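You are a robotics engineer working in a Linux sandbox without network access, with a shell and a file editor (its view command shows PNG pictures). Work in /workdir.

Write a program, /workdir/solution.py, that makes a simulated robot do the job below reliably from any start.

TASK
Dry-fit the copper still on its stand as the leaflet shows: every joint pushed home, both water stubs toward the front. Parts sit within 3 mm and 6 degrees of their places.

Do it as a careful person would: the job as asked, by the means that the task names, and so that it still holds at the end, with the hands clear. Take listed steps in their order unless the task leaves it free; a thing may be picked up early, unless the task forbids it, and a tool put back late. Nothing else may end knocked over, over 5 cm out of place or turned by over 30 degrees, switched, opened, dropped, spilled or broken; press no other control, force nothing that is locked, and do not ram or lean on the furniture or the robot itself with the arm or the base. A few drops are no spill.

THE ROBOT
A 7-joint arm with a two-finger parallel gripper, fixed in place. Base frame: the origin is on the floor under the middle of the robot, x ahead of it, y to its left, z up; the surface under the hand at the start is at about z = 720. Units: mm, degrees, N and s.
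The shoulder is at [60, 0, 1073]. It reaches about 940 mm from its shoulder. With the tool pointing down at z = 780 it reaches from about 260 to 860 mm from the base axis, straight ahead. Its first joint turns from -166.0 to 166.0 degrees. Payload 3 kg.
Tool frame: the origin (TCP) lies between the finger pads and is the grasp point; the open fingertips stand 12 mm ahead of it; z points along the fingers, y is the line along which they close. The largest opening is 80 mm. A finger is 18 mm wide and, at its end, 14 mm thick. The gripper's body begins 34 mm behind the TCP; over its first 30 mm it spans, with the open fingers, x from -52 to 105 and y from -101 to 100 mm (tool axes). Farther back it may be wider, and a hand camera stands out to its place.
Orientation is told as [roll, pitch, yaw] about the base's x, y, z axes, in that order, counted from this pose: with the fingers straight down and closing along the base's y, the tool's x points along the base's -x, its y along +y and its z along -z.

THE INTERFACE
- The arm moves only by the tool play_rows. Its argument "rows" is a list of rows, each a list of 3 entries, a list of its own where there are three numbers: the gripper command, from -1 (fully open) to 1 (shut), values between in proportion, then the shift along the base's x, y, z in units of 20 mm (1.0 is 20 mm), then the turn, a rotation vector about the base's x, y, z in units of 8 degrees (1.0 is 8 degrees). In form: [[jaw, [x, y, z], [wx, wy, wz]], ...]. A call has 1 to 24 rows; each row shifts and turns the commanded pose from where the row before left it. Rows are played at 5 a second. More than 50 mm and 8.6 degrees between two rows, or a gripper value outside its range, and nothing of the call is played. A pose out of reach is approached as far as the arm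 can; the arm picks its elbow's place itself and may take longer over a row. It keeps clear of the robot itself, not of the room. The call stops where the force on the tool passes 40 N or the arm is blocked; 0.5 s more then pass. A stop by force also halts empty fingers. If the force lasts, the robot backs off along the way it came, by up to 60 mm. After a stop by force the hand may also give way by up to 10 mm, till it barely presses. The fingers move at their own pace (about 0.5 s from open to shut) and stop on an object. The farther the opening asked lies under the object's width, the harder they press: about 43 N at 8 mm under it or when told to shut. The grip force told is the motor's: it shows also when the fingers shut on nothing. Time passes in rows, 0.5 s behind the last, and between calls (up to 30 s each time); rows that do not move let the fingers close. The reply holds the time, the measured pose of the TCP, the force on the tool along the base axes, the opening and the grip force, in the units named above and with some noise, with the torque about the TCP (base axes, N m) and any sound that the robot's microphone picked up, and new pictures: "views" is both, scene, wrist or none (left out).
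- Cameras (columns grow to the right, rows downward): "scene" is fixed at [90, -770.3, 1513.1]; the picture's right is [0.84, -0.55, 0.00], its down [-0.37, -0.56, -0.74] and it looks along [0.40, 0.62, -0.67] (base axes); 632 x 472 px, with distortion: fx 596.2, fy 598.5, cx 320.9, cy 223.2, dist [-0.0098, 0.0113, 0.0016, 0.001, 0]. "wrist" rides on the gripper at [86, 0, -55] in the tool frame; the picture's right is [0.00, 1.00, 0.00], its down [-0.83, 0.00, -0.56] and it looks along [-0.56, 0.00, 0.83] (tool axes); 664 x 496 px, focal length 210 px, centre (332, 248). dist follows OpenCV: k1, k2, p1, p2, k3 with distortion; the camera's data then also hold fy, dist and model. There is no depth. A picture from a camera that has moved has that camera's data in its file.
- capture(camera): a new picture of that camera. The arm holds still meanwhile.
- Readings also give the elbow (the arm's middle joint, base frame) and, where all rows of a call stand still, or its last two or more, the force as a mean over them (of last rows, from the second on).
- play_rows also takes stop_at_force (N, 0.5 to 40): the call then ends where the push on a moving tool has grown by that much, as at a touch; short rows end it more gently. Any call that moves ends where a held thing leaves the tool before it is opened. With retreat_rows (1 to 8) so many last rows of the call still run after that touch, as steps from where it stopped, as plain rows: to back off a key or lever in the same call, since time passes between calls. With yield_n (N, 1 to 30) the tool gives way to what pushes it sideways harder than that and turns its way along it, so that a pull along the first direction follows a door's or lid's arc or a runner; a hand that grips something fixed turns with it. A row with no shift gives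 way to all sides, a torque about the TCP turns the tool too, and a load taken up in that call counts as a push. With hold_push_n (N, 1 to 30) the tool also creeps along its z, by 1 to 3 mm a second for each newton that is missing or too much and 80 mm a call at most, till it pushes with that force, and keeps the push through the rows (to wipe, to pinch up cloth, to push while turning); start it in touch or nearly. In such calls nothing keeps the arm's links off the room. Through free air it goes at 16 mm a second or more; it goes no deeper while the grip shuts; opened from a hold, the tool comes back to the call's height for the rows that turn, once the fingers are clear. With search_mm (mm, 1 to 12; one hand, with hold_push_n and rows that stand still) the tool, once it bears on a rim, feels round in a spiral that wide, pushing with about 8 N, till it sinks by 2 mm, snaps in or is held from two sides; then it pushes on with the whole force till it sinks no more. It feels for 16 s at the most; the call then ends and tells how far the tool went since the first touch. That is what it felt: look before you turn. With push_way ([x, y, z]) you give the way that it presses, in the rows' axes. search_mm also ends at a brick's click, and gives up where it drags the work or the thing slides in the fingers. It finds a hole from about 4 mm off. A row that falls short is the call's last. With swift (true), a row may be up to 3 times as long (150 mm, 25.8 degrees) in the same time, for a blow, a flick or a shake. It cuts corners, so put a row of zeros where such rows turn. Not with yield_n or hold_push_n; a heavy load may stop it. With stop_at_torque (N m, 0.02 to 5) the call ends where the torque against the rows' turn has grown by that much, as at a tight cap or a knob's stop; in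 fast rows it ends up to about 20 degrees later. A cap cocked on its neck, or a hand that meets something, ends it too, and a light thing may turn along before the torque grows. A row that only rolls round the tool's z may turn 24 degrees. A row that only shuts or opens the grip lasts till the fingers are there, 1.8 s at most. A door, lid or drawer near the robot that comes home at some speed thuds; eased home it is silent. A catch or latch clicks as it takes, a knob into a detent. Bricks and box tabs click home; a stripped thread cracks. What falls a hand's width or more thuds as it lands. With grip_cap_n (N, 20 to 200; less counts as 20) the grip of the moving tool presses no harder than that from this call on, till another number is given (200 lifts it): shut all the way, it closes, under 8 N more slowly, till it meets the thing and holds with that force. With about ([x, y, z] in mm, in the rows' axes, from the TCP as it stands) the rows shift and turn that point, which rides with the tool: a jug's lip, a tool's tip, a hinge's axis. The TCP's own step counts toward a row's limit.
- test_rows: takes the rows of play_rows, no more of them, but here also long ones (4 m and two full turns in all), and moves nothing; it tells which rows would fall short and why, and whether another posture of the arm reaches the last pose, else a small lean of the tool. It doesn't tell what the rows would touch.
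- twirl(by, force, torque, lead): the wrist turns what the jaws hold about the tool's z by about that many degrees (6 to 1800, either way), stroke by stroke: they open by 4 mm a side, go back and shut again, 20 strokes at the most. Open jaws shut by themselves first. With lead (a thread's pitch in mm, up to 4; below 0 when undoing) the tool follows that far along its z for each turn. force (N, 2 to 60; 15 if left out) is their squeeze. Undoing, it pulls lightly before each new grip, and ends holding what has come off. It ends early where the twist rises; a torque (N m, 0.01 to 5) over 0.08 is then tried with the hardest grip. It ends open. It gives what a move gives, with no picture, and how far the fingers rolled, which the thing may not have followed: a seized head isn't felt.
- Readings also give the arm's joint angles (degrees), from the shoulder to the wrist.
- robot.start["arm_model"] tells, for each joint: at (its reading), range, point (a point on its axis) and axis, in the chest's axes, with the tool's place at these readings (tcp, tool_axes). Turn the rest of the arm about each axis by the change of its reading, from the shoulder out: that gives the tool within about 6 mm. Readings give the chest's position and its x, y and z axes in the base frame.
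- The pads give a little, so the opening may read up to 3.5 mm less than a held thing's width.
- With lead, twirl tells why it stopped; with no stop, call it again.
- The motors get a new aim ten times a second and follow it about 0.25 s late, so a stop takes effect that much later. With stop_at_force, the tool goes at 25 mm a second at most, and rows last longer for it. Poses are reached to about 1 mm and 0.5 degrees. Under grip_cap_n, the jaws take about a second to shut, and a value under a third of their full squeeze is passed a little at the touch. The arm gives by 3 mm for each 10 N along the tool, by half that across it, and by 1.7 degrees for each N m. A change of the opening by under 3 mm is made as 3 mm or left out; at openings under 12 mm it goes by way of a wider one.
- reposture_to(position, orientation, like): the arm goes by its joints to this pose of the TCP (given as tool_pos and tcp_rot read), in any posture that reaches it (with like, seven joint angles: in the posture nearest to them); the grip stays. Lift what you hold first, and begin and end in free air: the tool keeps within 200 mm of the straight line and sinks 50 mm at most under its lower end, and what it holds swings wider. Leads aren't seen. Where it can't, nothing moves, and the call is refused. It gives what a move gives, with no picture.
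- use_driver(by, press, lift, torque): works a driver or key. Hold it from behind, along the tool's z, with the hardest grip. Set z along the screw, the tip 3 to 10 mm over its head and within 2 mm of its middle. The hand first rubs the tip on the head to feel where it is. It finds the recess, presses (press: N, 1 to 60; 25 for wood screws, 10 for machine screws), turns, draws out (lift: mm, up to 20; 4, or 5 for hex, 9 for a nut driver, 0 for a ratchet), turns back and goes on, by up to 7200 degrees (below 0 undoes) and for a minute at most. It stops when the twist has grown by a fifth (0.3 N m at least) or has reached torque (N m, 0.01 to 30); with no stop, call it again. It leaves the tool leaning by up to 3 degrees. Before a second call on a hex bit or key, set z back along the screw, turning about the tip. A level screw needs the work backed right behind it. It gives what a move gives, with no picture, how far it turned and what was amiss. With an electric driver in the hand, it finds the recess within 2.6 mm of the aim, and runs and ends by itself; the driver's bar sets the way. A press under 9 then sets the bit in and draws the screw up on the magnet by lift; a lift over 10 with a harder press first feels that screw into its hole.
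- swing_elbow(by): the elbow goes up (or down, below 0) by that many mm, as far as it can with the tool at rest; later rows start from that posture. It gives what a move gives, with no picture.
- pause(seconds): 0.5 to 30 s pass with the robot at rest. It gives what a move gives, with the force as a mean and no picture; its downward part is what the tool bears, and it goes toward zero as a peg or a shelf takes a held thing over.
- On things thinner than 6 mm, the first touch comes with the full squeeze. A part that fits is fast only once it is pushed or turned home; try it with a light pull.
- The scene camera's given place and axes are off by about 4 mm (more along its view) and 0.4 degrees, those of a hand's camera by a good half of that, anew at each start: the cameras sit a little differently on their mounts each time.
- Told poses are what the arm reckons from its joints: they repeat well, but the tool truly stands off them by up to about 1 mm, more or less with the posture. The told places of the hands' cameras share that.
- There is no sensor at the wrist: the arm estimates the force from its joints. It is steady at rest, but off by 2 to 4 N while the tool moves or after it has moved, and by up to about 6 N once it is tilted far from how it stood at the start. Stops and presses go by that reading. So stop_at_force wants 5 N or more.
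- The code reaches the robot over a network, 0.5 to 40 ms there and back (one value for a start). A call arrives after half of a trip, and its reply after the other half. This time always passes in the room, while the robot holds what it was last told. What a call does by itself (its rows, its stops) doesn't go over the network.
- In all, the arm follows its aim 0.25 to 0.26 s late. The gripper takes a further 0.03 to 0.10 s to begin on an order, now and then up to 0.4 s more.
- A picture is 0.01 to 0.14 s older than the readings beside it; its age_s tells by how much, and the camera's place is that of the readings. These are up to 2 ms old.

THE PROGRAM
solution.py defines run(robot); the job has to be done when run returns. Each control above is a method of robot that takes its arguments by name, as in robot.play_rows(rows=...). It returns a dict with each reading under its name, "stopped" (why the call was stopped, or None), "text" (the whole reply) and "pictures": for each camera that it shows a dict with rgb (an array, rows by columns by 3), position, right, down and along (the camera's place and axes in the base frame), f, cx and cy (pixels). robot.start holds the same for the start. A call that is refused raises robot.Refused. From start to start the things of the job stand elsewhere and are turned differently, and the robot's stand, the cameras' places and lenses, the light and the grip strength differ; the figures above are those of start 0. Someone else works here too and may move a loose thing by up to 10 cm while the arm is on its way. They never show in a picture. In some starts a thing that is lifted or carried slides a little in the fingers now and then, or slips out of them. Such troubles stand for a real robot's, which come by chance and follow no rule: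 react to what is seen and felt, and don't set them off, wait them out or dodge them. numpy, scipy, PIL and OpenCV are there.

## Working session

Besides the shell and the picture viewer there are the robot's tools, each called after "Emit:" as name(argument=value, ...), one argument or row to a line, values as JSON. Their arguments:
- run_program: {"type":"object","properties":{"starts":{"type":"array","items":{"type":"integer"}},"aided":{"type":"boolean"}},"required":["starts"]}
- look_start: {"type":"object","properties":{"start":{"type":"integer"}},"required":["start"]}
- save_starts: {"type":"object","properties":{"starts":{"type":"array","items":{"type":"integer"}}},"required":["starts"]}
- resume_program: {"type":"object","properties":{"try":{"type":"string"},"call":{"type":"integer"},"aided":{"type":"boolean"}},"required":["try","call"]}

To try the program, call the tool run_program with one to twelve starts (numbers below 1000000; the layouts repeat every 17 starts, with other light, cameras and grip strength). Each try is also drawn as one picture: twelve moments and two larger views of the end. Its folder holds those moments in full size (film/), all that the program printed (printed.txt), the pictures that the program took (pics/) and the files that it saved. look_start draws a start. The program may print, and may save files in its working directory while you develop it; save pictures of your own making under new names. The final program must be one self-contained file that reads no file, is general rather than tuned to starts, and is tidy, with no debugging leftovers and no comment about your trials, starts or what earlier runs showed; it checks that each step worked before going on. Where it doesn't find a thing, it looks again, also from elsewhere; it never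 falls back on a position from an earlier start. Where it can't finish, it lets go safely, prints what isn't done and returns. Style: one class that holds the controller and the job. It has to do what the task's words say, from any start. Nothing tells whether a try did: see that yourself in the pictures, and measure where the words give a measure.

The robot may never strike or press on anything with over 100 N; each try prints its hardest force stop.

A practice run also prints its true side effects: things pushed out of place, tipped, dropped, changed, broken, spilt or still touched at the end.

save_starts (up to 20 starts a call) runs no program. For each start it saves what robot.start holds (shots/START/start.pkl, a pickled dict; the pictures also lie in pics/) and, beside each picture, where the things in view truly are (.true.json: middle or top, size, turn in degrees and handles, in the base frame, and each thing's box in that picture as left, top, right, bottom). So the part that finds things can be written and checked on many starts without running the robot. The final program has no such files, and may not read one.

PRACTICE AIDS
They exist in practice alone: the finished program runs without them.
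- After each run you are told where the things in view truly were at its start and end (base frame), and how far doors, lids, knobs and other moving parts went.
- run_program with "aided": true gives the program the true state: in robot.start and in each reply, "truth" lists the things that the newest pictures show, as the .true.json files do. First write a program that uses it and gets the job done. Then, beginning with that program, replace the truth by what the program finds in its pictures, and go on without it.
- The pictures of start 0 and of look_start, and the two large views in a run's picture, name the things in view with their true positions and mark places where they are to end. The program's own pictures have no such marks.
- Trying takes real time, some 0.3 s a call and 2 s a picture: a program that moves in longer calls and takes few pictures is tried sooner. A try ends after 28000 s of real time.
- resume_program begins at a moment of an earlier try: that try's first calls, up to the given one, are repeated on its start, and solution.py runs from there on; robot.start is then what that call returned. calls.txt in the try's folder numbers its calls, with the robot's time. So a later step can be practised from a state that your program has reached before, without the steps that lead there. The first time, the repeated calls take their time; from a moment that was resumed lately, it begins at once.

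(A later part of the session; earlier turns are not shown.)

View /tmp/a.png

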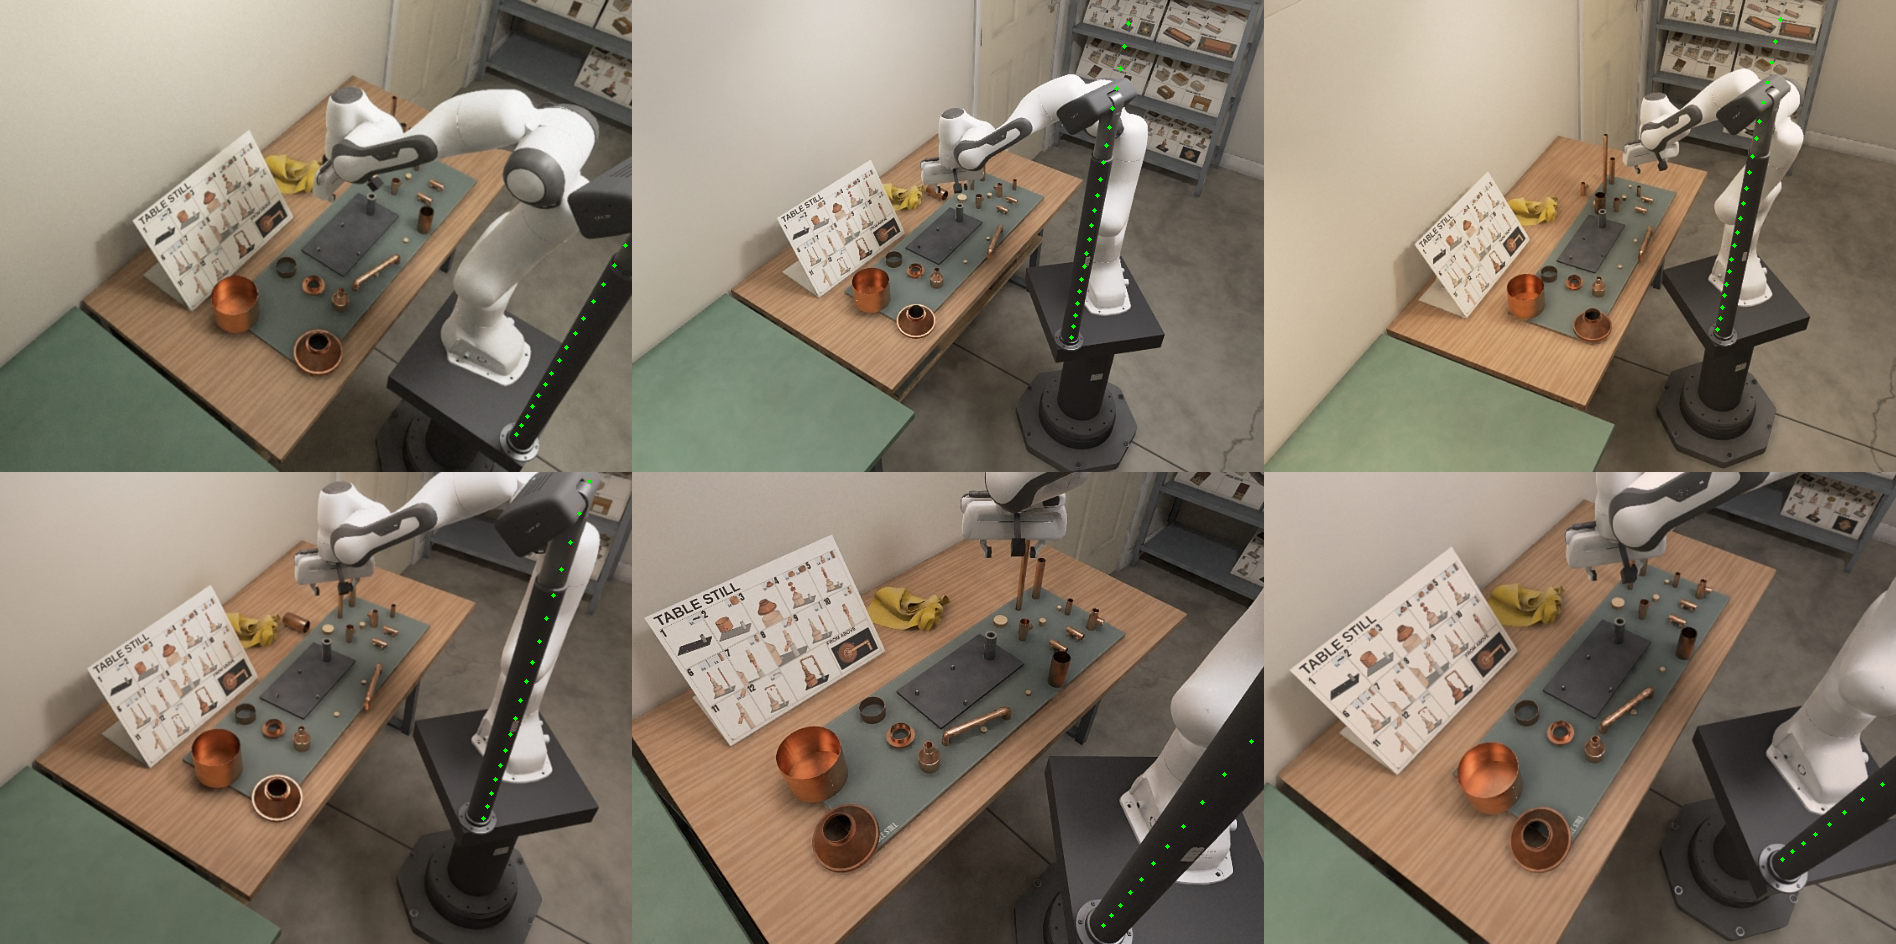

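```bash
cd /workdir && wc -l dev/src/*.py && cat dev/mk.py
```

```text
   290 dev/src/00_head.py
   357 dev/src/10_arm.py
   235 dev/src/20_see.py
    73 dev/src/30_kit.py
   203 dev/src/35_parts.py
   183 dev/src/40_plan.py
   383 dev/src/50_handle.py
   297 dev/src/60_job.py
  2021 total
# mk.py [upto=N] [from=RUNDIR:STEP] [exp=file] : builds solution.py with the dev tail
import sys,pickle,base64,subprocess,glob
a=dict(x.split('=') for x in sys.argv[1:])
subprocess.run('cd /workdir; cat dev/src/*.py > dev/still.py',shell=True)
t=open('/workdir/dev/tail.py').read()
if 'upto' in a: t=t.replace('UPTO = None','UPTO = '+a['upto'])
if 'inject' in a: t=t.replace('INJECT = None','INJECT = '+a['inject'])
if 'from' in a:
    d,k=a['from'].split(':'); d=glob.glob(f'/workdir/runs/{d}*')[0]
    calls,state=pickle.load(open(f'{d}/state{k}.pkl','rb'))
    st=pickle.load(open(f'{d}/shots.pkl','rb'))['start']
    t=t.replace('#STATE','RESUME = '+repr(dict(calls=calls,state=base64.b64encode(state),start=st)))
    print('resume',d.split('/')[-1],'call',calls)
open('/workdir/solution.py','w').write(open('/workdir/dev/still.py').read()+t+(open(a['exp']).read() if 'exp' in a else ''))
subprocess.run('python3 -m py_compile /workdir/solution.py',shell=True)
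```

```bash
cd /workdir && cat dev/src/00_head.py dev/src/10_arm.py
```

```text
"""Dry-fits the copper table still on its stand, in the order of the leaflet.

The wrist camera is calibrated on the stand, and every part is found and measured by fitting its
outline to the pictures. Grasps and paths are planned against a model of the arm and the table.
Lengths are in mm, angles in degrees; a pose is a 4 x 4 matrix in the robot's base frame.
"""
from collections import Counter
from functools import cache
from itertools import product
from types import SimpleNamespace as Record
from warnings import catch_warnings, simplefilter

import cv2
import numpy as np
from numpy.linalg import inv, norm
from scipy.spatial import cKDTree
from scipy.spatial.transform import Rotation

X, Y, Z = np.eye(3)


def shift(vector):
    """The pose that only shifts."""
    pose = np.eye(4)
    pose[:3, 3] = vector
    return pose


def turn(axis, degrees=1.0, about=(0, 0, 0)):
    """The pose that turns by axis * degrees about a point."""
    pose = np.eye(4)
    pose[:3, :3] = Rotation.from_rotvec(np.asarray(axis, float) * degrees, degrees=True).as_matrix()
    pose[:3, 3] = about - pose[:3, :3] @ about
    return pose


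def apply(pose, points):
    return np.asarray(points, float) @ pose[:3, :3].T + pose[:3, 3]


def difference(a, b):
    """The shift and the rotation vector that lead from pose a to pose b."""
    return b[:3, 3] - a[:3, 3], Rotation.from_matrix(b[:3, :3] @ a[:3, :3].T).as_rotvec(degrees=True)


def moved(pose, step, spin):
    """The pose shifted by step and turned about its own origin by the rotation vector spin."""
    return shift(step) @ turn(spin, about=pose[:3, 3]) @ pose


def between(a, b, share):
    step, spin = difference(a, b)
    return moved(a, step * share, spin * share)


def angle(a, b):
    return np.degrees(np.arctan2(norm(np.cross(a, b)), np.dot(a, b)))


def aligning(a, b, about):
    """The least turn about a point that takes direction a to direction b."""
    axis = np.cross(a, b)
    return turn(axis / (norm(axis) + 1e-12), angle(a, b), about)


def bearing(vector):
    return np.degrees(np.arctan2(vector[1], vector[0]))


def wrap(degrees):
    return (degrees + 180) % 360 - 180


def lathe(profile, bores=(0, 0), smooth=(), frame=np.eye(4)):
    """A turned shell: its (radius, height) corners, its end bores and the corners that show no edge."""
    return Record(profile=np.array(profile, float), bores=bores, smooth=smooth, frame=frame)


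def tube(radius, length, bore):
    return lathe([(radius, 0), (radius, length)], (bore, bore))


def skin(lathes, grow=0.0, spacing=5):
    """Points spread over turned shells, `grow` mm outside their surface."""
    points = []
    for shell in lathes:
        profile = shell.profile + (grow, 0)
        profile[[0, -1], 1] += -grow, grow
        for a, b in zip(profile, profile[1:]):
            for radius, height in np.linspace(a, b, int(norm(b - a) / spacing) + 2):
                around = np.linspace(0, 2 * np.pi, 4 * int(1.6 * radius / spacing + 2), endpoint=False)
                ring = np.c_[radius * np.cos(around), radius * np.sin(around), 0 * around + height]
                points.append(apply(shell.frame, ring))
    return np.vstack(points)


def shape(*lathes, boxes=()):
    """A body made of turned shells and boxes."""
    return Record(lathes=lathes, boxes=np.array(boxes, float).reshape(-1, 2, 3), points=skin(lathes))


# The parts, each with its origin in the middle of its foot.
ALONG_X = turn(Y, 90)
BRANCH = shift((0, 0, 29)) @ ALONG_X
SHAPES = {
    "boiler": shape(lathe([(59.8, 0), (59.8, 85.4)], (0, 58.65))),
    "cone": shape(lathe([(61.2, 0), (61.2, 9.3), (57, 9.3), (30.2, 45.9), (26.2, 46), (26.2, 58.5)],
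                        (60, 24.75), smooth=(4,))),
    "collar": shape(tube(28.6, 26.6, 27.35)),
    "cap": shape(lathe([(26, 0), (26, 11), (30, 11.1), (30, 12.3), (22.5, 12.3), (22.5, 27.3)],
                       (24.8, 21.3), smooth=(1, 2, 4))),
    "column": shape(tube(20.5, 80.3, 19.2)),
    "reducer": shape(lathe([(22.15, 0), (22.15, 31.4), (10.7, 49), (9.05, 50.7), (9.05, 68)],
                           (20.8, 7.75), smooth=(2,))),
    "stub": shape(tube(7.9, 46, 6.9)),
    "pipe": shape(tube(7.85, 273.9, 6.9)),
    "jacket": shape(tube(11, 120, 10.15)),
    "tee": shape(lathe([(12.35, 0), (12.35, 40), (8.95, 44), (8.95, 57.7)], (11.15, 7.95), smooth=(1, 2)),
                 lathe([(8.95, 11), (8.95, 26.7)], (0, 7.9), smooth=(0,), frame=BRANCH)),
    "swan neck": shape(
        lathe([(9, -66), (9, -50), (7.8, -49.9), (7.8, 49.9), (9, 50), (9, 66)], smooth=(0, 2, 3, 5),
              frame=shift((0, 0, 27.1)) @ ALONG_X),
        *[lathe([(9.1, 0), (9.1, 16)], (7.9, 0), smooth=(1,), frame=shift((x, 0, 0))) for x in (-75, 75)],
        *[lathe([(8, -8), (8, 8)], smooth=(0, 1), frame=shift((73 * side, 0, 24.5)) @ turn(Y, -45 * side))
          for side in (-1, 1)]),
}

RIVETS = np.array([(60.8, 0, height) for height in (15, 33, 51, 69)])
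PIPE_TOP = shape(lathe([(7.85, 220), (7.85, 273.9)], (0, 6.9), smooth=(0,)))

KIT = ("boiler", "cone", "collar", "cap", "column", "reducer", "stub", "pipe", "tee", "stub", "jacket", "tee", "stub",
       "swan neck")
SEARCH_ORDER = ("boiler", "cone", "swan neck", "cap", "reducer", "collar", "column", "pipe", "jacket", "stub", "tee")
FOUND, SURE = 1.15, 1.55  # scores of a part in the overview
CLOSE_BLURS = (5, 3, 1.6, 0.9, 0.6)  # pixels, from the first round of a fit to the last
GONE, SEEN, CLEAR = 0.25, 0.36, 0.55  # shares of an outline that the pictures confirm

# How each part can rest, and the steps in which it is tried turned about the vertical.
UPRIGHT, LYING, UPSIDE_DOWN = np.eye(4), turn(X, 90), turn(X, 180)
RESTS = {
    "boiler": [(UPRIGHT, [0]), (turn(X, 9), range(0, 360, 45)), (LYING, range(0, 360, 20))],
    "cone": [(UPRIGHT, [0]), (turn(X, 9), range(0, 360, 45)), (turn(X, 125.4), range(0, 360, 20))],
    "collar": [(UPRIGHT, [0]), (LYING, range(0, 180, 15))],
    "cap": [(UPRIGHT, [0]), (UPSIDE_DOWN, [0]), (turn(X, 70), range(0, 360, 20)), (turn(X, 116.6), range(0, 360, 20))],
    "column": [(UPRIGHT, [0]), (LYING, range(0, 180, 10))],
    "reducer": [(UPRIGHT, [0]), (LYING, range(0, 360, 15)), (turn(X, 109.7), range(0, 360, 15))],
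    "stub": [(UPRIGHT, [0]), (LYING, range(0, 180, 15))],
    "pipe": [(UPRIGHT, [0]), (LYING, range(0, 180, 3))],
    "jacket": [(UPRIGHT, [0]), (LYING, range(0, 180, 6))],
    "tee": [(UPRIGHT, range(0, 360, 20)), (UPSIDE_DOWN, range(0, 360, 20))] + [
        (LYING @ turn(Z, roll), range(0, 360, 15)) for roll in (-10, 35, 70, 110, 145, 190)],
    "swan neck": [(UPRIGHT, range(0, 180, 5)), (turn(Y, 4.6), range(0, 360, 5)), (turn(X, 100), range(0, 360, 5))],
}
ON_ITS_SIDE = {"boiler": [], "cone": [turn(X, 125.4)], "cap": [turn(X, 70), turn(X, 116.6)],
               "tee": [LYING @ turn(Z, -8), LYING @ turn(Z, 188)], "swan neck": [turn(X, 100)]}
KEYED = ("tee", "swan neck")
REVERSIBLE = ("collar", "column", "stub", "pipe", "jacket")

# Where each part can be gripped, the best place first: the place on the part and the width there.
HOLDS = {
    "boiler": [(shift((0, 59.2, 73)), 1.2)],
    "cone": [(shift(60 * Z), 52.4)],
    "collar": [(shift(19 * Z), 57.2)],
    "cap": [(shift(26 * Z), 45)],
    "column": [(shift(66 * Z), 41), (shift(55 * Z), 41)],
    "reducer": [(shift(64 * Z), 18.1), (shift(22 * Z), 44.3)],
    "stub": [(shift(height * Z), 15.8) for height in (38, 31, 23, 25, 21)],
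    "pipe": [(shift(height * Z), 15.7) for height in (260, 130, 160)],
    "jacket": [(shift(height * Z), 22) for height in (95, 75, 110, 60)],
    "tee": [(shift(height * Z), 24.6 if height < 40 else 17.9) for height in (33, 9, 5, 56, 53)],
    "swan neck": [(shift((x, 0, 27.1)), 15.6) for x in (0, -25, 25)],
}
MAKESHIFT_HOLDS = {  # good enough to move a part out of a tight spot
    "cone": [(shift((0, 60.6, -3)), 1.2)],
    "collar": [(shift((0, 28, 19)), 1.2), (shift(13.3 * Z) @ LYING, 26.6)],
    "cap": [(shift(11.7 * Z), 60)],
    "column": [(shift(40 * Z), 41), (shift(76 * Z), 41)],
    "pipe": [(shift(height * Z), 15.7) for height in (195, 230)],
    "swan neck": [(shift((57, 0, 27.1)), 18), (shift((75, 0, 6)) @ turn(Z, 90), 18.2)],
}


def template(body, count=120):
    """Points just inside a body and points in the air round it."""
    inside, outside = skin(body.lathes, -2, 3), skin(body.lathes, 7, 4)
    outside = outside[cKDTree(body.points).query(outside)[0] > 6]
    return [np.random.default_rng(0).permutation(points)[:count] for points in (inside, outside)]


TEMPLATES = {kind: template(body) for kind, body in SHAPES.items()}
SHOULDERS = {"tee": (lathe([(12.35, 42), (8.95, 47)]),)}  # slopes that would squeeze a part out of the fingers
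PART_CLOUDS = {kind: cKDTree(skin(body.lathes + SHOULDERS.get(kind, ()), spacing=3)) for kind, body in SHAPES.items()}
TILTS = (0, 15, 30, 45, 52, 58, 65, 72, 80, 90, 100, 108, 112, 122, 128, 135, 150, 165, 180)
ROLLS = {"swan neck": (0, -25, 25, -90, 90)}
HOVER, SHOVE, LIFTS = 50, 90, {"pipe": 70, "jacket": 55}

# The kit's frame lies on the board under the middle of the stand; x runs from the boiler to the
# condenser and y to the back.
BOILER_AT, SOCKET_AT = np.array([-55.0, 0, 0]), np.array([95.0, 0, 0])
BOARD, PLATE = ((-420, -185, -12), (420, 115, 0)), ((-140, -75, 0), (140, 75, 10))
TABLE_LEVEL, WALL_AT, FRONT_ROW = -12, 430, 140
SOCKET = shape(lathe([(14, 10), (14, 80.4)], (0, 9.05), frame=shift(SOCKET_AT)))
STAND = shape(*SOCKET.lathes, boxes=[PLATE, BOARD])
PINS = shape(*[lathe([(5, 10), (5, 14), (2, 21.5)], smooth=(0, 1), frame=shift(BOILER_AT) @ turn(Z, way) @ shift(65.4 * X))
               for way in (30, 150, 270)])
PEGS = shape(*[lathe([(radius, 0), (radius, height), (0.1, height + 0.1)], frame=shift((x, y, 0)))
               for x, y, radius, height in ((215, 70, 19, 14), (-215, -120, 20, 12), (290, -10, 10, 16), (370, -5, 6.5, 12),
                                            (210, -10, 7, 14), (295, 75, 6.5, 50), (370, 75, 9.5, 30), (-75, -140, 7, 8),
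                                            (75, -140, 7, 8))])
CRADLES, CRADLE_LEVEL = np.array([(240, -100, 0), (310, -100, 0)], float), 8
CHOCKS = np.array([at + (x, side * y, z) for at in CRADLES for x, side, y, z in
                   product((-11.5, -8.5, 8.5, 11.5), (-1, 1), (11, 14, 17), (2, 5, 8, 11, 14))])
FITTINGS = np.vstack([SOCKET.points, PINS.points, PEGS.points, CHOCKS])
SPACE_CORNER, SPACE_CELLS, CELL = np.array([-612, -300, TABLE_LEVEL]), (408, 240, 50), 3

# The leaflet's steps: the part, the earlier steps whose parts it goes onto (none: the stand), its place
# on the first of them, and how far before its seat it has to get past a rim.
TO_FRONT = turn(Z, -90)
BOILER, RISER, PIPE, LOWER_TEE, LOWER_STUB, JACKET, UPPER_TEE, UPPER_STUB, SWAN_NECK = 0, *range(6, 14)
THREADED, WATER_STUBS = (LOWER_TEE, JACKET, UPPER_TEE), (LOWER_STUB, UPPER_STUB)
FACING = {BOILER: 3, LOWER_TEE: 12, UPPER_TEE: 12, LOWER_STUB: 3.5, UPPER_STUB: 3.5}  # how far each may be off the front
STEPS = [Record(name=name, kind=kind, bases=bases, place=place, gates=gates) for name, kind, bases, place, gates in (
    ("boiler", "boiler", (), shift(BOILER_AT + 10 * Z) @ TO_FRONT, (12,)),
    ("vapour cone", "cone", (0,), shift(77 * Z), (8.4,)),
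    ("collar", "collar", (1,), shift(46 * Z), (12.5,)),
    ("cap", "cap", (2,), shift(15.2 * Z), (11.4,)),
    ("column tube", "column", (3,), shift(12 * Z), (15.3,)),
    ("reducer", "reducer", (4,), shift(52.7 * Z), (27.6,)),
    ("riser stub", "stub", (5,), shift(55.7 * Z), (12.3,)),
    ("condenser pipe", "pipe", (), shift(SOCKET_AT + 40.3 * Z), (40.1,)),
    ("lower tee", "tee", (PIPE,), shift(97.8 * Z) @ TO_FRONT @ UPSIDE_DOWN, (233.8,)),
    ("lower water stub", "stub", (LOWER_TEE,), BRANCH @ shift(15 * Z), (11.7,)),
    ("water jacket", "jacket", (PIPE, LOWER_TEE), shift(78.8 * Z), (195.1, 19)),
    ("upper tee", "tee", (PIPE, JACKET), shift(179.8 * Z) @ TO_FRONT, (94.1, 19)),
    ("upper water stub", "stub", (UPPER_TEE,), BRANCH @ shift(15 * Z), (11.7,)),
    ("swan neck", "swan neck", (RISER, PIPE), shift((75, 0, 33)), (13,)))]
SURVEY, CHECK, ATTEMPTS = -1, len(STEPS), 14
SWAN_ENDS = np.array([-75 * X, 75 * X])
HOPS = sorted(((i + j / 2, j * 0.866) for i, j in product(range(-4, 5), repeat=2) if abs(i + j) < 5), key=norm)

# The arm: modified Denavit-Hartenberg rows (a, d, alpha, sign and offset of the reading).
LINKS = ((0, 0, 0, 1, 0), (0, 0, -90, 1, 0), (0, 316, 90, 1, 0), (82.5, 0, 90, -1, 0),
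         (-82.5, 384, -90, 1, 0), (0, 0, 90, -1, 180), (88, 0, 90, 1, 0))
FLANGE = shift((0, 0, 207)) @ turn(Z, 180)
JOINT_RANGE = np.array([(-145, 145), (-85, 85), (-145, 145), (38, 166), (-145, 145), (-20, 140), (-191, 101)], float)
EASY_POSTURE = np.array([0, 0, 0, 115, 0, 65, -45.0])
FOLDED = 213  # the elbow's reading less the shoulder's, with the hand drawn in to the robot's foot
ARM_BALLS = np.array([  # link, centre and radius
    (2, 0, 0, -150, 62), (2, 0, 0, -80, 62), (2, 82, 60, 0, 60), (3, 0, 0, 0, 60), (3, 0, 0, 60, 60),
    (3, -82, 70, 0, 62), (4, 0, 0, -250, 62), (4, 0, 20, -200, 60), (4, 0, 70, -150, 42), (4, 0, 85, -100, 38),
    (4, 0, 90, -50, 40), (4, 0, 80, 0, 54), (4, 0, 35, 0, 56), (5, 0, 0, 8, 56), (5, 45, 5, 0, 52),
    (5, 88, 38, 0, 48), (5, 88, 5, 0, 48), (5, 88, -25, 0, 48)], float)
HAND_BOXES = np.array([
    ((-21, -102, -104), (21, 102, -35)), ((-53, -19, -88), (-20, 19, -46)), ((-32, -32, -112), (32, 32, -70)),
    ((-30, -92, -150), (30, 104, -104)), ((-44, -22, -165), (44, 22, -110)), ((-36, -36, -165), (36, 36, -110)),
    ((20, -9, -104), (55, 9, -78)), ((55, -9, -92), (80, 9, -66)), ((74, -14, -87), (108, 14, -52))], float)
FINGER_BOXES = np.array([((-9, 0, -9), (9, 14, 12)), ((-10, 6, -20), (10, 22, -9)), ((-11, 9, -36), (11, 27, -20))], float)
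BOX_CORNERS = np.array(list(product((False, True), repeat=3)))
FINGERS_DOWN = turn(Y, 180)
CAMERA_MOUNT = shift((85.5, 0, -55)) @ turn(Y, -34.23) @ turn(Z, 90)
SIGHT_LINE = turn(Y, -57)
SLIDING, SWINGING = (6, 0.2, 6, 0.05, 0.05, 0.05), (6, 0.3, 6, 0.5, 4, 0.5)  # how a part may move between the pads


class Setback(Exception):
    """A step did not work out."""


class StillBuilder:
    """The controller and the job."""

    def __init__(self, robot):
        self.robot = robot
        self.reading = robot.start
        self.aim = self.tool
        self.opening = 80.0
        model = robot.start["arm_model"]
        self.shoulder = np.add(robot.start["chest position"], model["point"][0])
        self.mount = CAMERA_MOUNT
        self.kit = None
        self.parts = []
        self.fitted = {}
        self.done = set()
        self.tries = Counter()
        self.tried = []
        self.held = None
        self.upset = False
        self.tones = {}
        self.lens = self.view(robot.start["pictures"]["wrist"], robot.start)
        self.clutter = np.zeros((0, 3))

    # ---------------------------------------------------------------- the arm's model

    def link_frames(self, joints):
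        """The frames of the seven links and of the tool, for an array of postures."""
< truncated lines 296-351 >
...xis=0))
        different = []
        for joints in sorted(found, key=self.awkwardness):
            if all(abs(joints - other).max() > 15 for other in different):
                different.append(joints)
        return different[:5]

    def awkwardness(self, joints):
        off = (joints - JOINT_RANGE.mean(1)) / np.ptp(JOINT_RANGE, axis=1) * 2
        return (off ** 6).sum() + (joints[2] / 90) ** 2 + abs(joints - self.joints).max() / 150

    def follow(self, joints, poses):
        """The postures that the arm passes along these poses, or None where it cannot."""
        passed = []
        for pose in poses:
            (joints,), (ok,) = self.solve(joints, pose)
            if not ok:
                return None
            passed.append(joints)
        return np.array(passed)

    @staticmethod
    def line(*corners, spacing=20):
        """Poses along straight lines through the corners."""
        poses = [corners[0]]
        for a, b in zip(corners, corners[1:]):
            step, spin = difference(a, b)
            count = int(max(norm(step), 3 * norm(spin)) / spacing) + 1
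            poses += [between(a, b, (i + 1) / count) for i in range(count)]
        return poses

    # ---------------------------------------------------------------- room to move in

    def obstacles(self, without=()):
        """Points on all that stands on the table, and on the robot's own foot."""
        foot = skin([lathe([(105, -340), (100, -200), (75, -150), (75, -40)])], spacing=12) + self.shoulder
        clouds = [foot, self.clutter] + ([] if self.kit is None else [apply(self.kit, FITTINGS)])
        clouds += [apply(part.pose, SHAPES[part.kind].points) for part in self.parts
                   if part is not self.held and not any(part is other for other in without)]
        return cKDTree(np.vstack(clouds))

    def headroom(self, points):
        """How far points are from the table, the board, the stand's plate and the wall behind."""
        if not self.parts:
            return points[..., 2] - 1020
        local = apply(inv(self.kit), points)
        slabs = self.box_distance(local.reshape(-1, 3), STAND.boxes).reshape(local.shape[:-1])
        return np.minimum.reduce([slabs, local[..., 2] - TABLE_LEVEL, WALL_AT - local[..., 1]])

    @staticmethod
    def box_distance(points, boxes):
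        outside = np.maximum(boxes[:, 0] - points[:, None], points[:, None] - boxes[:, 1])
        return (norm(np.maximum(outside, 0), axis=2) + np.minimum(outside.max(2), 0)).min(1)

    @staticmethod
    def finger_boxes(opening, shut_to=None):
        """The fingers at an opening, or the space that they sweep as they shut."""
        left = FINGER_BOXES + np.outer((opening if shut_to is None else shut_to, opening), Y / 2)
        return np.concatenate([left, np.sort(left * (1, -1, 1), axis=1)])

    def gap(self, pose, boxes, cloud, floor=True):
        """The least distance from boxes that ride on the tool to the obstacles (35 at most)."""
        points = apply(inv(pose), cloud.data)
        for axis, (low, high) in enumerate(zip(boxes.min((0, 1)), boxes.max((0, 1)))):
            points = points[(points[:, axis] > low - 35) & (points[:, axis] < high + 35)]
        least = self.box_distance(points, boxes).min(initial=35)
        if floor:
            corners = np.where(BOX_CORNERS[:, None], boxes[:, 1], boxes[:, 0])
            least = min(least, self.headroom(apply(pose, corners)).min())
        return least

    def arm_balls(self, postures):
        """The centres of the balls that stand for the arm's links, for each posture."""
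        frames = self.link_frames(postures)[:, ARM_BALLS[:, 0].astype(int)]
        return (frames[..., :3, :3] @ ARM_BALLS[:, 1:4, None])[..., 0] + frames[..., :3, 3]

    def apart(self, a, b):
        """How far the arm's links in two postures are from each other."""
        return norm(np.subtract(*self.arm_balls([a, b])), axis=1).max()

    def arm_gap(self, postures, cloud):
        """The least distance from the arm's links to the obstacles, or from folding up, for each posture."""
        centres, postures = self.arm_balls(postures), np.atleast_2d(postures)
        distance = np.minimum(cloud.query(centres, distance_upper_bound=130)[0], self.headroom(centres))
        return np.minimum((distance - ARM_BALLS[:, 4]).min(1), 3 * (FOLDED + postures[:, 1] - postures[:, 3]))

    def all_gap(self, joints, cloud):
        """The least distance from the arm, the hand and what it holds to the obstacles."""
        pose = self.tool_at(joints)
        least = min(self.arm_gap(joints, cloud)[0], self.gap(pose, HAND_BOXES, cloud),
                    self.gap(pose, self.finger_boxes(self.reading["width"]), cloud))
        if self.held:
            points = apply(pose @ self.held.in_hand, SHAPES[self.held.kind].points[::3])
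            least = min(least, cloud.query(points, distance_upper_bound=60)[0].min(), self.headroom(points).min())
        return least

    def is_free(self, poses, margin, cloud):
        """Whether the arm can follow straight lines through these poses, clear of everything."""
        passed = self.follow(self.joints, self.line(self.tool, *poses, spacing=15))
        if passed is None:
            return False
        margin = min(margin, self.all_gap(passed[0], cloud) - 1)
        return all(self.all_gap(joints, cloud) >= margin for joints in passed[::-1])

    @staticmethod
    def leg(a, b):
        """Postures along the joints' straight line from one posture to another."""
        return np.linspace(a, b, int(abs(b - a).max() / 1.5) + 2)[1:]

    def detours(self, start, goal):
        """Lists of postures to pass on the way: raised over both ends, set aside, or with the arm drawn in."""
        top = max(self.tool_at(joints)[2, 3] for joints in (start, goal))
        tucked = np.array([0, -25, 0, 105, 0, 100, 0.0]) + (start + goal) / 2 * (1, 0, 0, 0, 0, 0, 1)
        asides = [(0, 0), (35, 0), (70, 0), (150, 0), *product([120], range(72, 360, 72))]

        def raised(joints, up, aside, way):
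            pose = self.tool_at(joints)
            way += bearing(self.shoulder - pose[:3, 3])
            pose = shift(Z * (top + up - pose[2, 3]) + apply(turn(Z, way), aside * X)) @ pose
            (joints,), (ok,) = self.solve(joints, pose, 12)
            return joints if ok else self.solve(joints, pose, 16, relax=0.1)[0][0]

        detours = []
        for up in (0, 50, 110, 180, 260, 340):
            first, last = ([raised(joints, up, *aside) for aside in asides] for joints in (start, goal))
            detours += [*product(first, last), *[(a, tucked, b) for a, b in zip(first[:4], last)]]
        return detours

    def toll(self, stops):
        """What a way costs: its length and, with a part in the hand, its height and its reach toward the table's edge."""
        places = self.link_frames(np.linspace(stops[:-1], stops[1:], 7, axis=1).reshape(-1, 7))[:, 7, :3, 3]
        toll = norm(np.diff(places, axis=0), axis=1).sum() + 2 * abs(np.diff(stops, axis=0)).max(1).sum()
        if self.held:
            toll += places[:, 2].max() + 6 * max(0, -FRONT_ROW - apply(inv(self.kit), places)[:, 1].min())
        return toll

    def route(self, goal, cloud):
        """Legs that lead from the present posture to the goal, well clear of everything."""
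        start = self.joints
        ends = [(self.tool_at(joints)[:3, 3], self.all_gap(joints, cloud)) for joints in (start, goal)]

        @cache
        def is_clear(a, b, margin):
            leg = self.leg(np.array(a), np.array(b))
            for joints in np.vstack([leg[4::8], leg[::2]]):
                place = self.tool_at(joints)[:3, 3]
                if self.all_gap(joints, cloud) < min(margin, *[gap - 2 + 0.1 * norm(place - end) for end, gap in ends]):
                    return False
            return True

        def options():
            if not self.held:
                yield (start, goal), 30
            ways = [(start, *detour, goal) for detour in [(), *self.detours(start, goal)]]
            priced = product([(self.toll(np.array(stops)), stops) for stops in ways], ((30, 0), (14, 500), (7, 5000)))
            for (_, stops), (margin, _) in sorted(priced, key=lambda option: option[0][0] + option[1][1]):
                yield stops, margin

        for stops, margin in options():
            pairs = [(a, b) for a, b in zip(stops, stops[1:]) if abs(b - a).max() > 0.2]
            if all(is_clear(tuple(a), tuple(b), margin) for a, b in pairs[:1] + pairs[:0:-1]):
                return [self.leg(a, b) for a, b in pairs]
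        raise Setback("no clear way for the arm")

    # ---------------------------------------------------------------- motion

    @staticmethod
    def pose_of(position, angles):
        pose = shift(position)
        pose[:3, :3] = Rotation.from_euler("xyz", angles, degrees=True).as_matrix()
        return pose @ FINGERS_DOWN

    @staticmethod
    def told(pose):
        """A tool pose as the robot keeps it: position and angles in tenths."""
        with catch_warnings():
            simplefilter("ignore")
            angles = Rotation.from_matrix((pose @ FINGERS_DOWN)[:3, :3]).as_euler("xyz", degrees=True)
        return pose[:3, 3].round(1).tolist(), angles.round(1).tolist()

    @property
    def tool(self):
        return self.pose_of(self.reading["tool_pos"], self.reading["tcp_rot"])

    @property
    def joints(self):
        return np.array(self.reading["joint angles"], float)

    def play(self, poses, rest=0, **options):
        """Moves through the poses, one a row. Tells whether the move ran to its end."""
        poses = list(poses)
        poses += [poses[-1] if poses else self.aim] * rest
        for first in range(0, len(poses), 24):
            batch = [self.pose_of(*self.told(pose)) for pose in [self.aim] + poses[first:first + 24]]
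            steps = [difference(a, b) for a, b in zip(batch, batch[1:])]
            rows = [[1 - self.opening / 40, (step / 20).tolist(), (spin / 8).tolist()] for step, spin in steps]
            self.reading = self.robot.play_rows(rows=rows, **options)
            self.aim = batch[-1]
            if self.reading["stopped"]:
                self.aim = self.aim_after_stop(batch)
            if self.held and not self.is_holding():
                raise Setback(f"the {self.held.kind} slipped out of the fingers")
            if self.reading["stopped"]:
                return False
        return True

    def is_holding(self):
        return self.reading["width"] > self.held.width / 2

    def aim_after_stop(self, batch):
        """The commanded pose after a stop: on the rows' line after a touch, else where the tool is."""
        if "row's line" not in self.reading["stopped"]:
            return self.tool
        poses = self.line(*batch, spacing=0.1)
        return min(poses, key=lambda pose: norm(pose[:3, 3] - self.reading["tool_pos"]))

    def paced(self, poses, pace):
        """Rows along a chain of poses: at most `pace` mm each, with a gentle start and end."""
        poses = [self.aim] + list(poses)
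        steps = [difference(a, b) for a, b in zip(poses, poses[1:])]
        clock = np.cumsum([0] + [max(norm(step) / pace, norm(spin) / 7.5, 1e-6) for step, spin in steps])
        count = int(clock[-1] + (2 if pace > 12 and clock[-1] > 0.4 else 1))
        share = np.minimum(1, np.minimum(np.arange(1, count + 1), np.arange(count, 0, -1)) / (2 if pace > 12 else 1))
        marks = np.interp(np.cumsum(share) / share.sum() * clock[-1], clock, range(len(poses)))
        index = np.minimum(marks.astype(int), len(poses) - 2)
        return [between(poses[i], poses[i + 1], mark - i) for i, mark in zip(index, marks)]

    def glide(self, *poses, pace=25, rest=0):
        """Moves along straight lines through free air."""
        if not self.play(self.paced(poses, pace), rest):
            raise Setback(self.reading["stopped"])

    def settle(self, pose, within=0.6):
        """Moves to a pose in free air and takes out what the arm stays off it."""
        self.glide(pose, pace=15, rest=1)
        for _ in range(3):
            step, spin = difference(self.tool, pose)
            if norm(step) < within and norm(spin) < within:
                break
            self.play([moved(self.aim, step, spin)], rest=1)
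            if norm(step) > 1.3 or norm(spin) > 0.7:
                self.aim = pose

    def travel(self, goal):
        """Takes the arm to a posture; plans anew whenever the elbow has gone its own way."""
        cloud = self.obstacles()
        if not any(all(self.trace(leg, cloud) for leg in self.route(goal, cloud)) for _ in range(5)):
            raise Setback("the arm does not take the planned posture")
        if norm(difference(self.tool, self.aim)[0]) > 3:
            self.play([], rest=3)
            pose, self.aim = self.aim, self.tool
            self.glide(pose, rest=1)

    def trace(self, leg, cloud):
        """Leads the arm along a leg, by rows where its elbow will follow; tells whether it kept to the leg."""
        while len(leg):
            poses = self.link_frames(leg)[:, 7]
            joints, count = self.joints, 0
            for wanted, pose in zip(leg, poses):
                (joints,), (ok,) = self.solve(joints, pose)
                if not ok or self.apart(joints, wanted) > 22:
                    break
                count += 1
            if count == len(leg) or count >= 20:
                count = count if count == len(leg) else count - 5
                self.glide(*poses[:count], pace=32 if self.held else 45)
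                how = "glide"  #D
            else:
                count = min(len(leg), 24)
                least = min(6, *[self.all_gap(joints, cloud) - 2 for joints in (self.joints, leg[count - 1])])
                if any(self.all_gap(joints, cloud) < least for joints in self.leg(self.joints, leg[count - 1])[::2]):
                    self.say("CHORD blocked")  #D
                    return False
                self.reposture(leg[count - 1], poses[:count])
                how = "reposture"  #D
            if self.apart(self.joints, leg[count - 1]) > 45:
                self.say("STRAYED", how, leg[count - 1].round(), self.joints.round())  #D
                return False
            leg = leg[count:]
        return True

    def reposture(self, joints, poses):
        """A short stretch by the joints, where the elbow has to go another way than it would."""
        position, angles = self.told(poses[-1])
        try:
            self.reading = self.robot.reposture_to(position=position, orientation=angles, like=joints.tolist())
        except self.robot.Refused:
            self.glide(*poses)
            return
        self.aim = poses[-1]
        if self.reading["stopped"]:
            self.aim = self.tool
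            raise Setback(self.reading["stopped"])

    def set_fingers(self, opening):
        self.opening = float(np.clip(opening, 0, 80))
        self.play([], rest=1)
```

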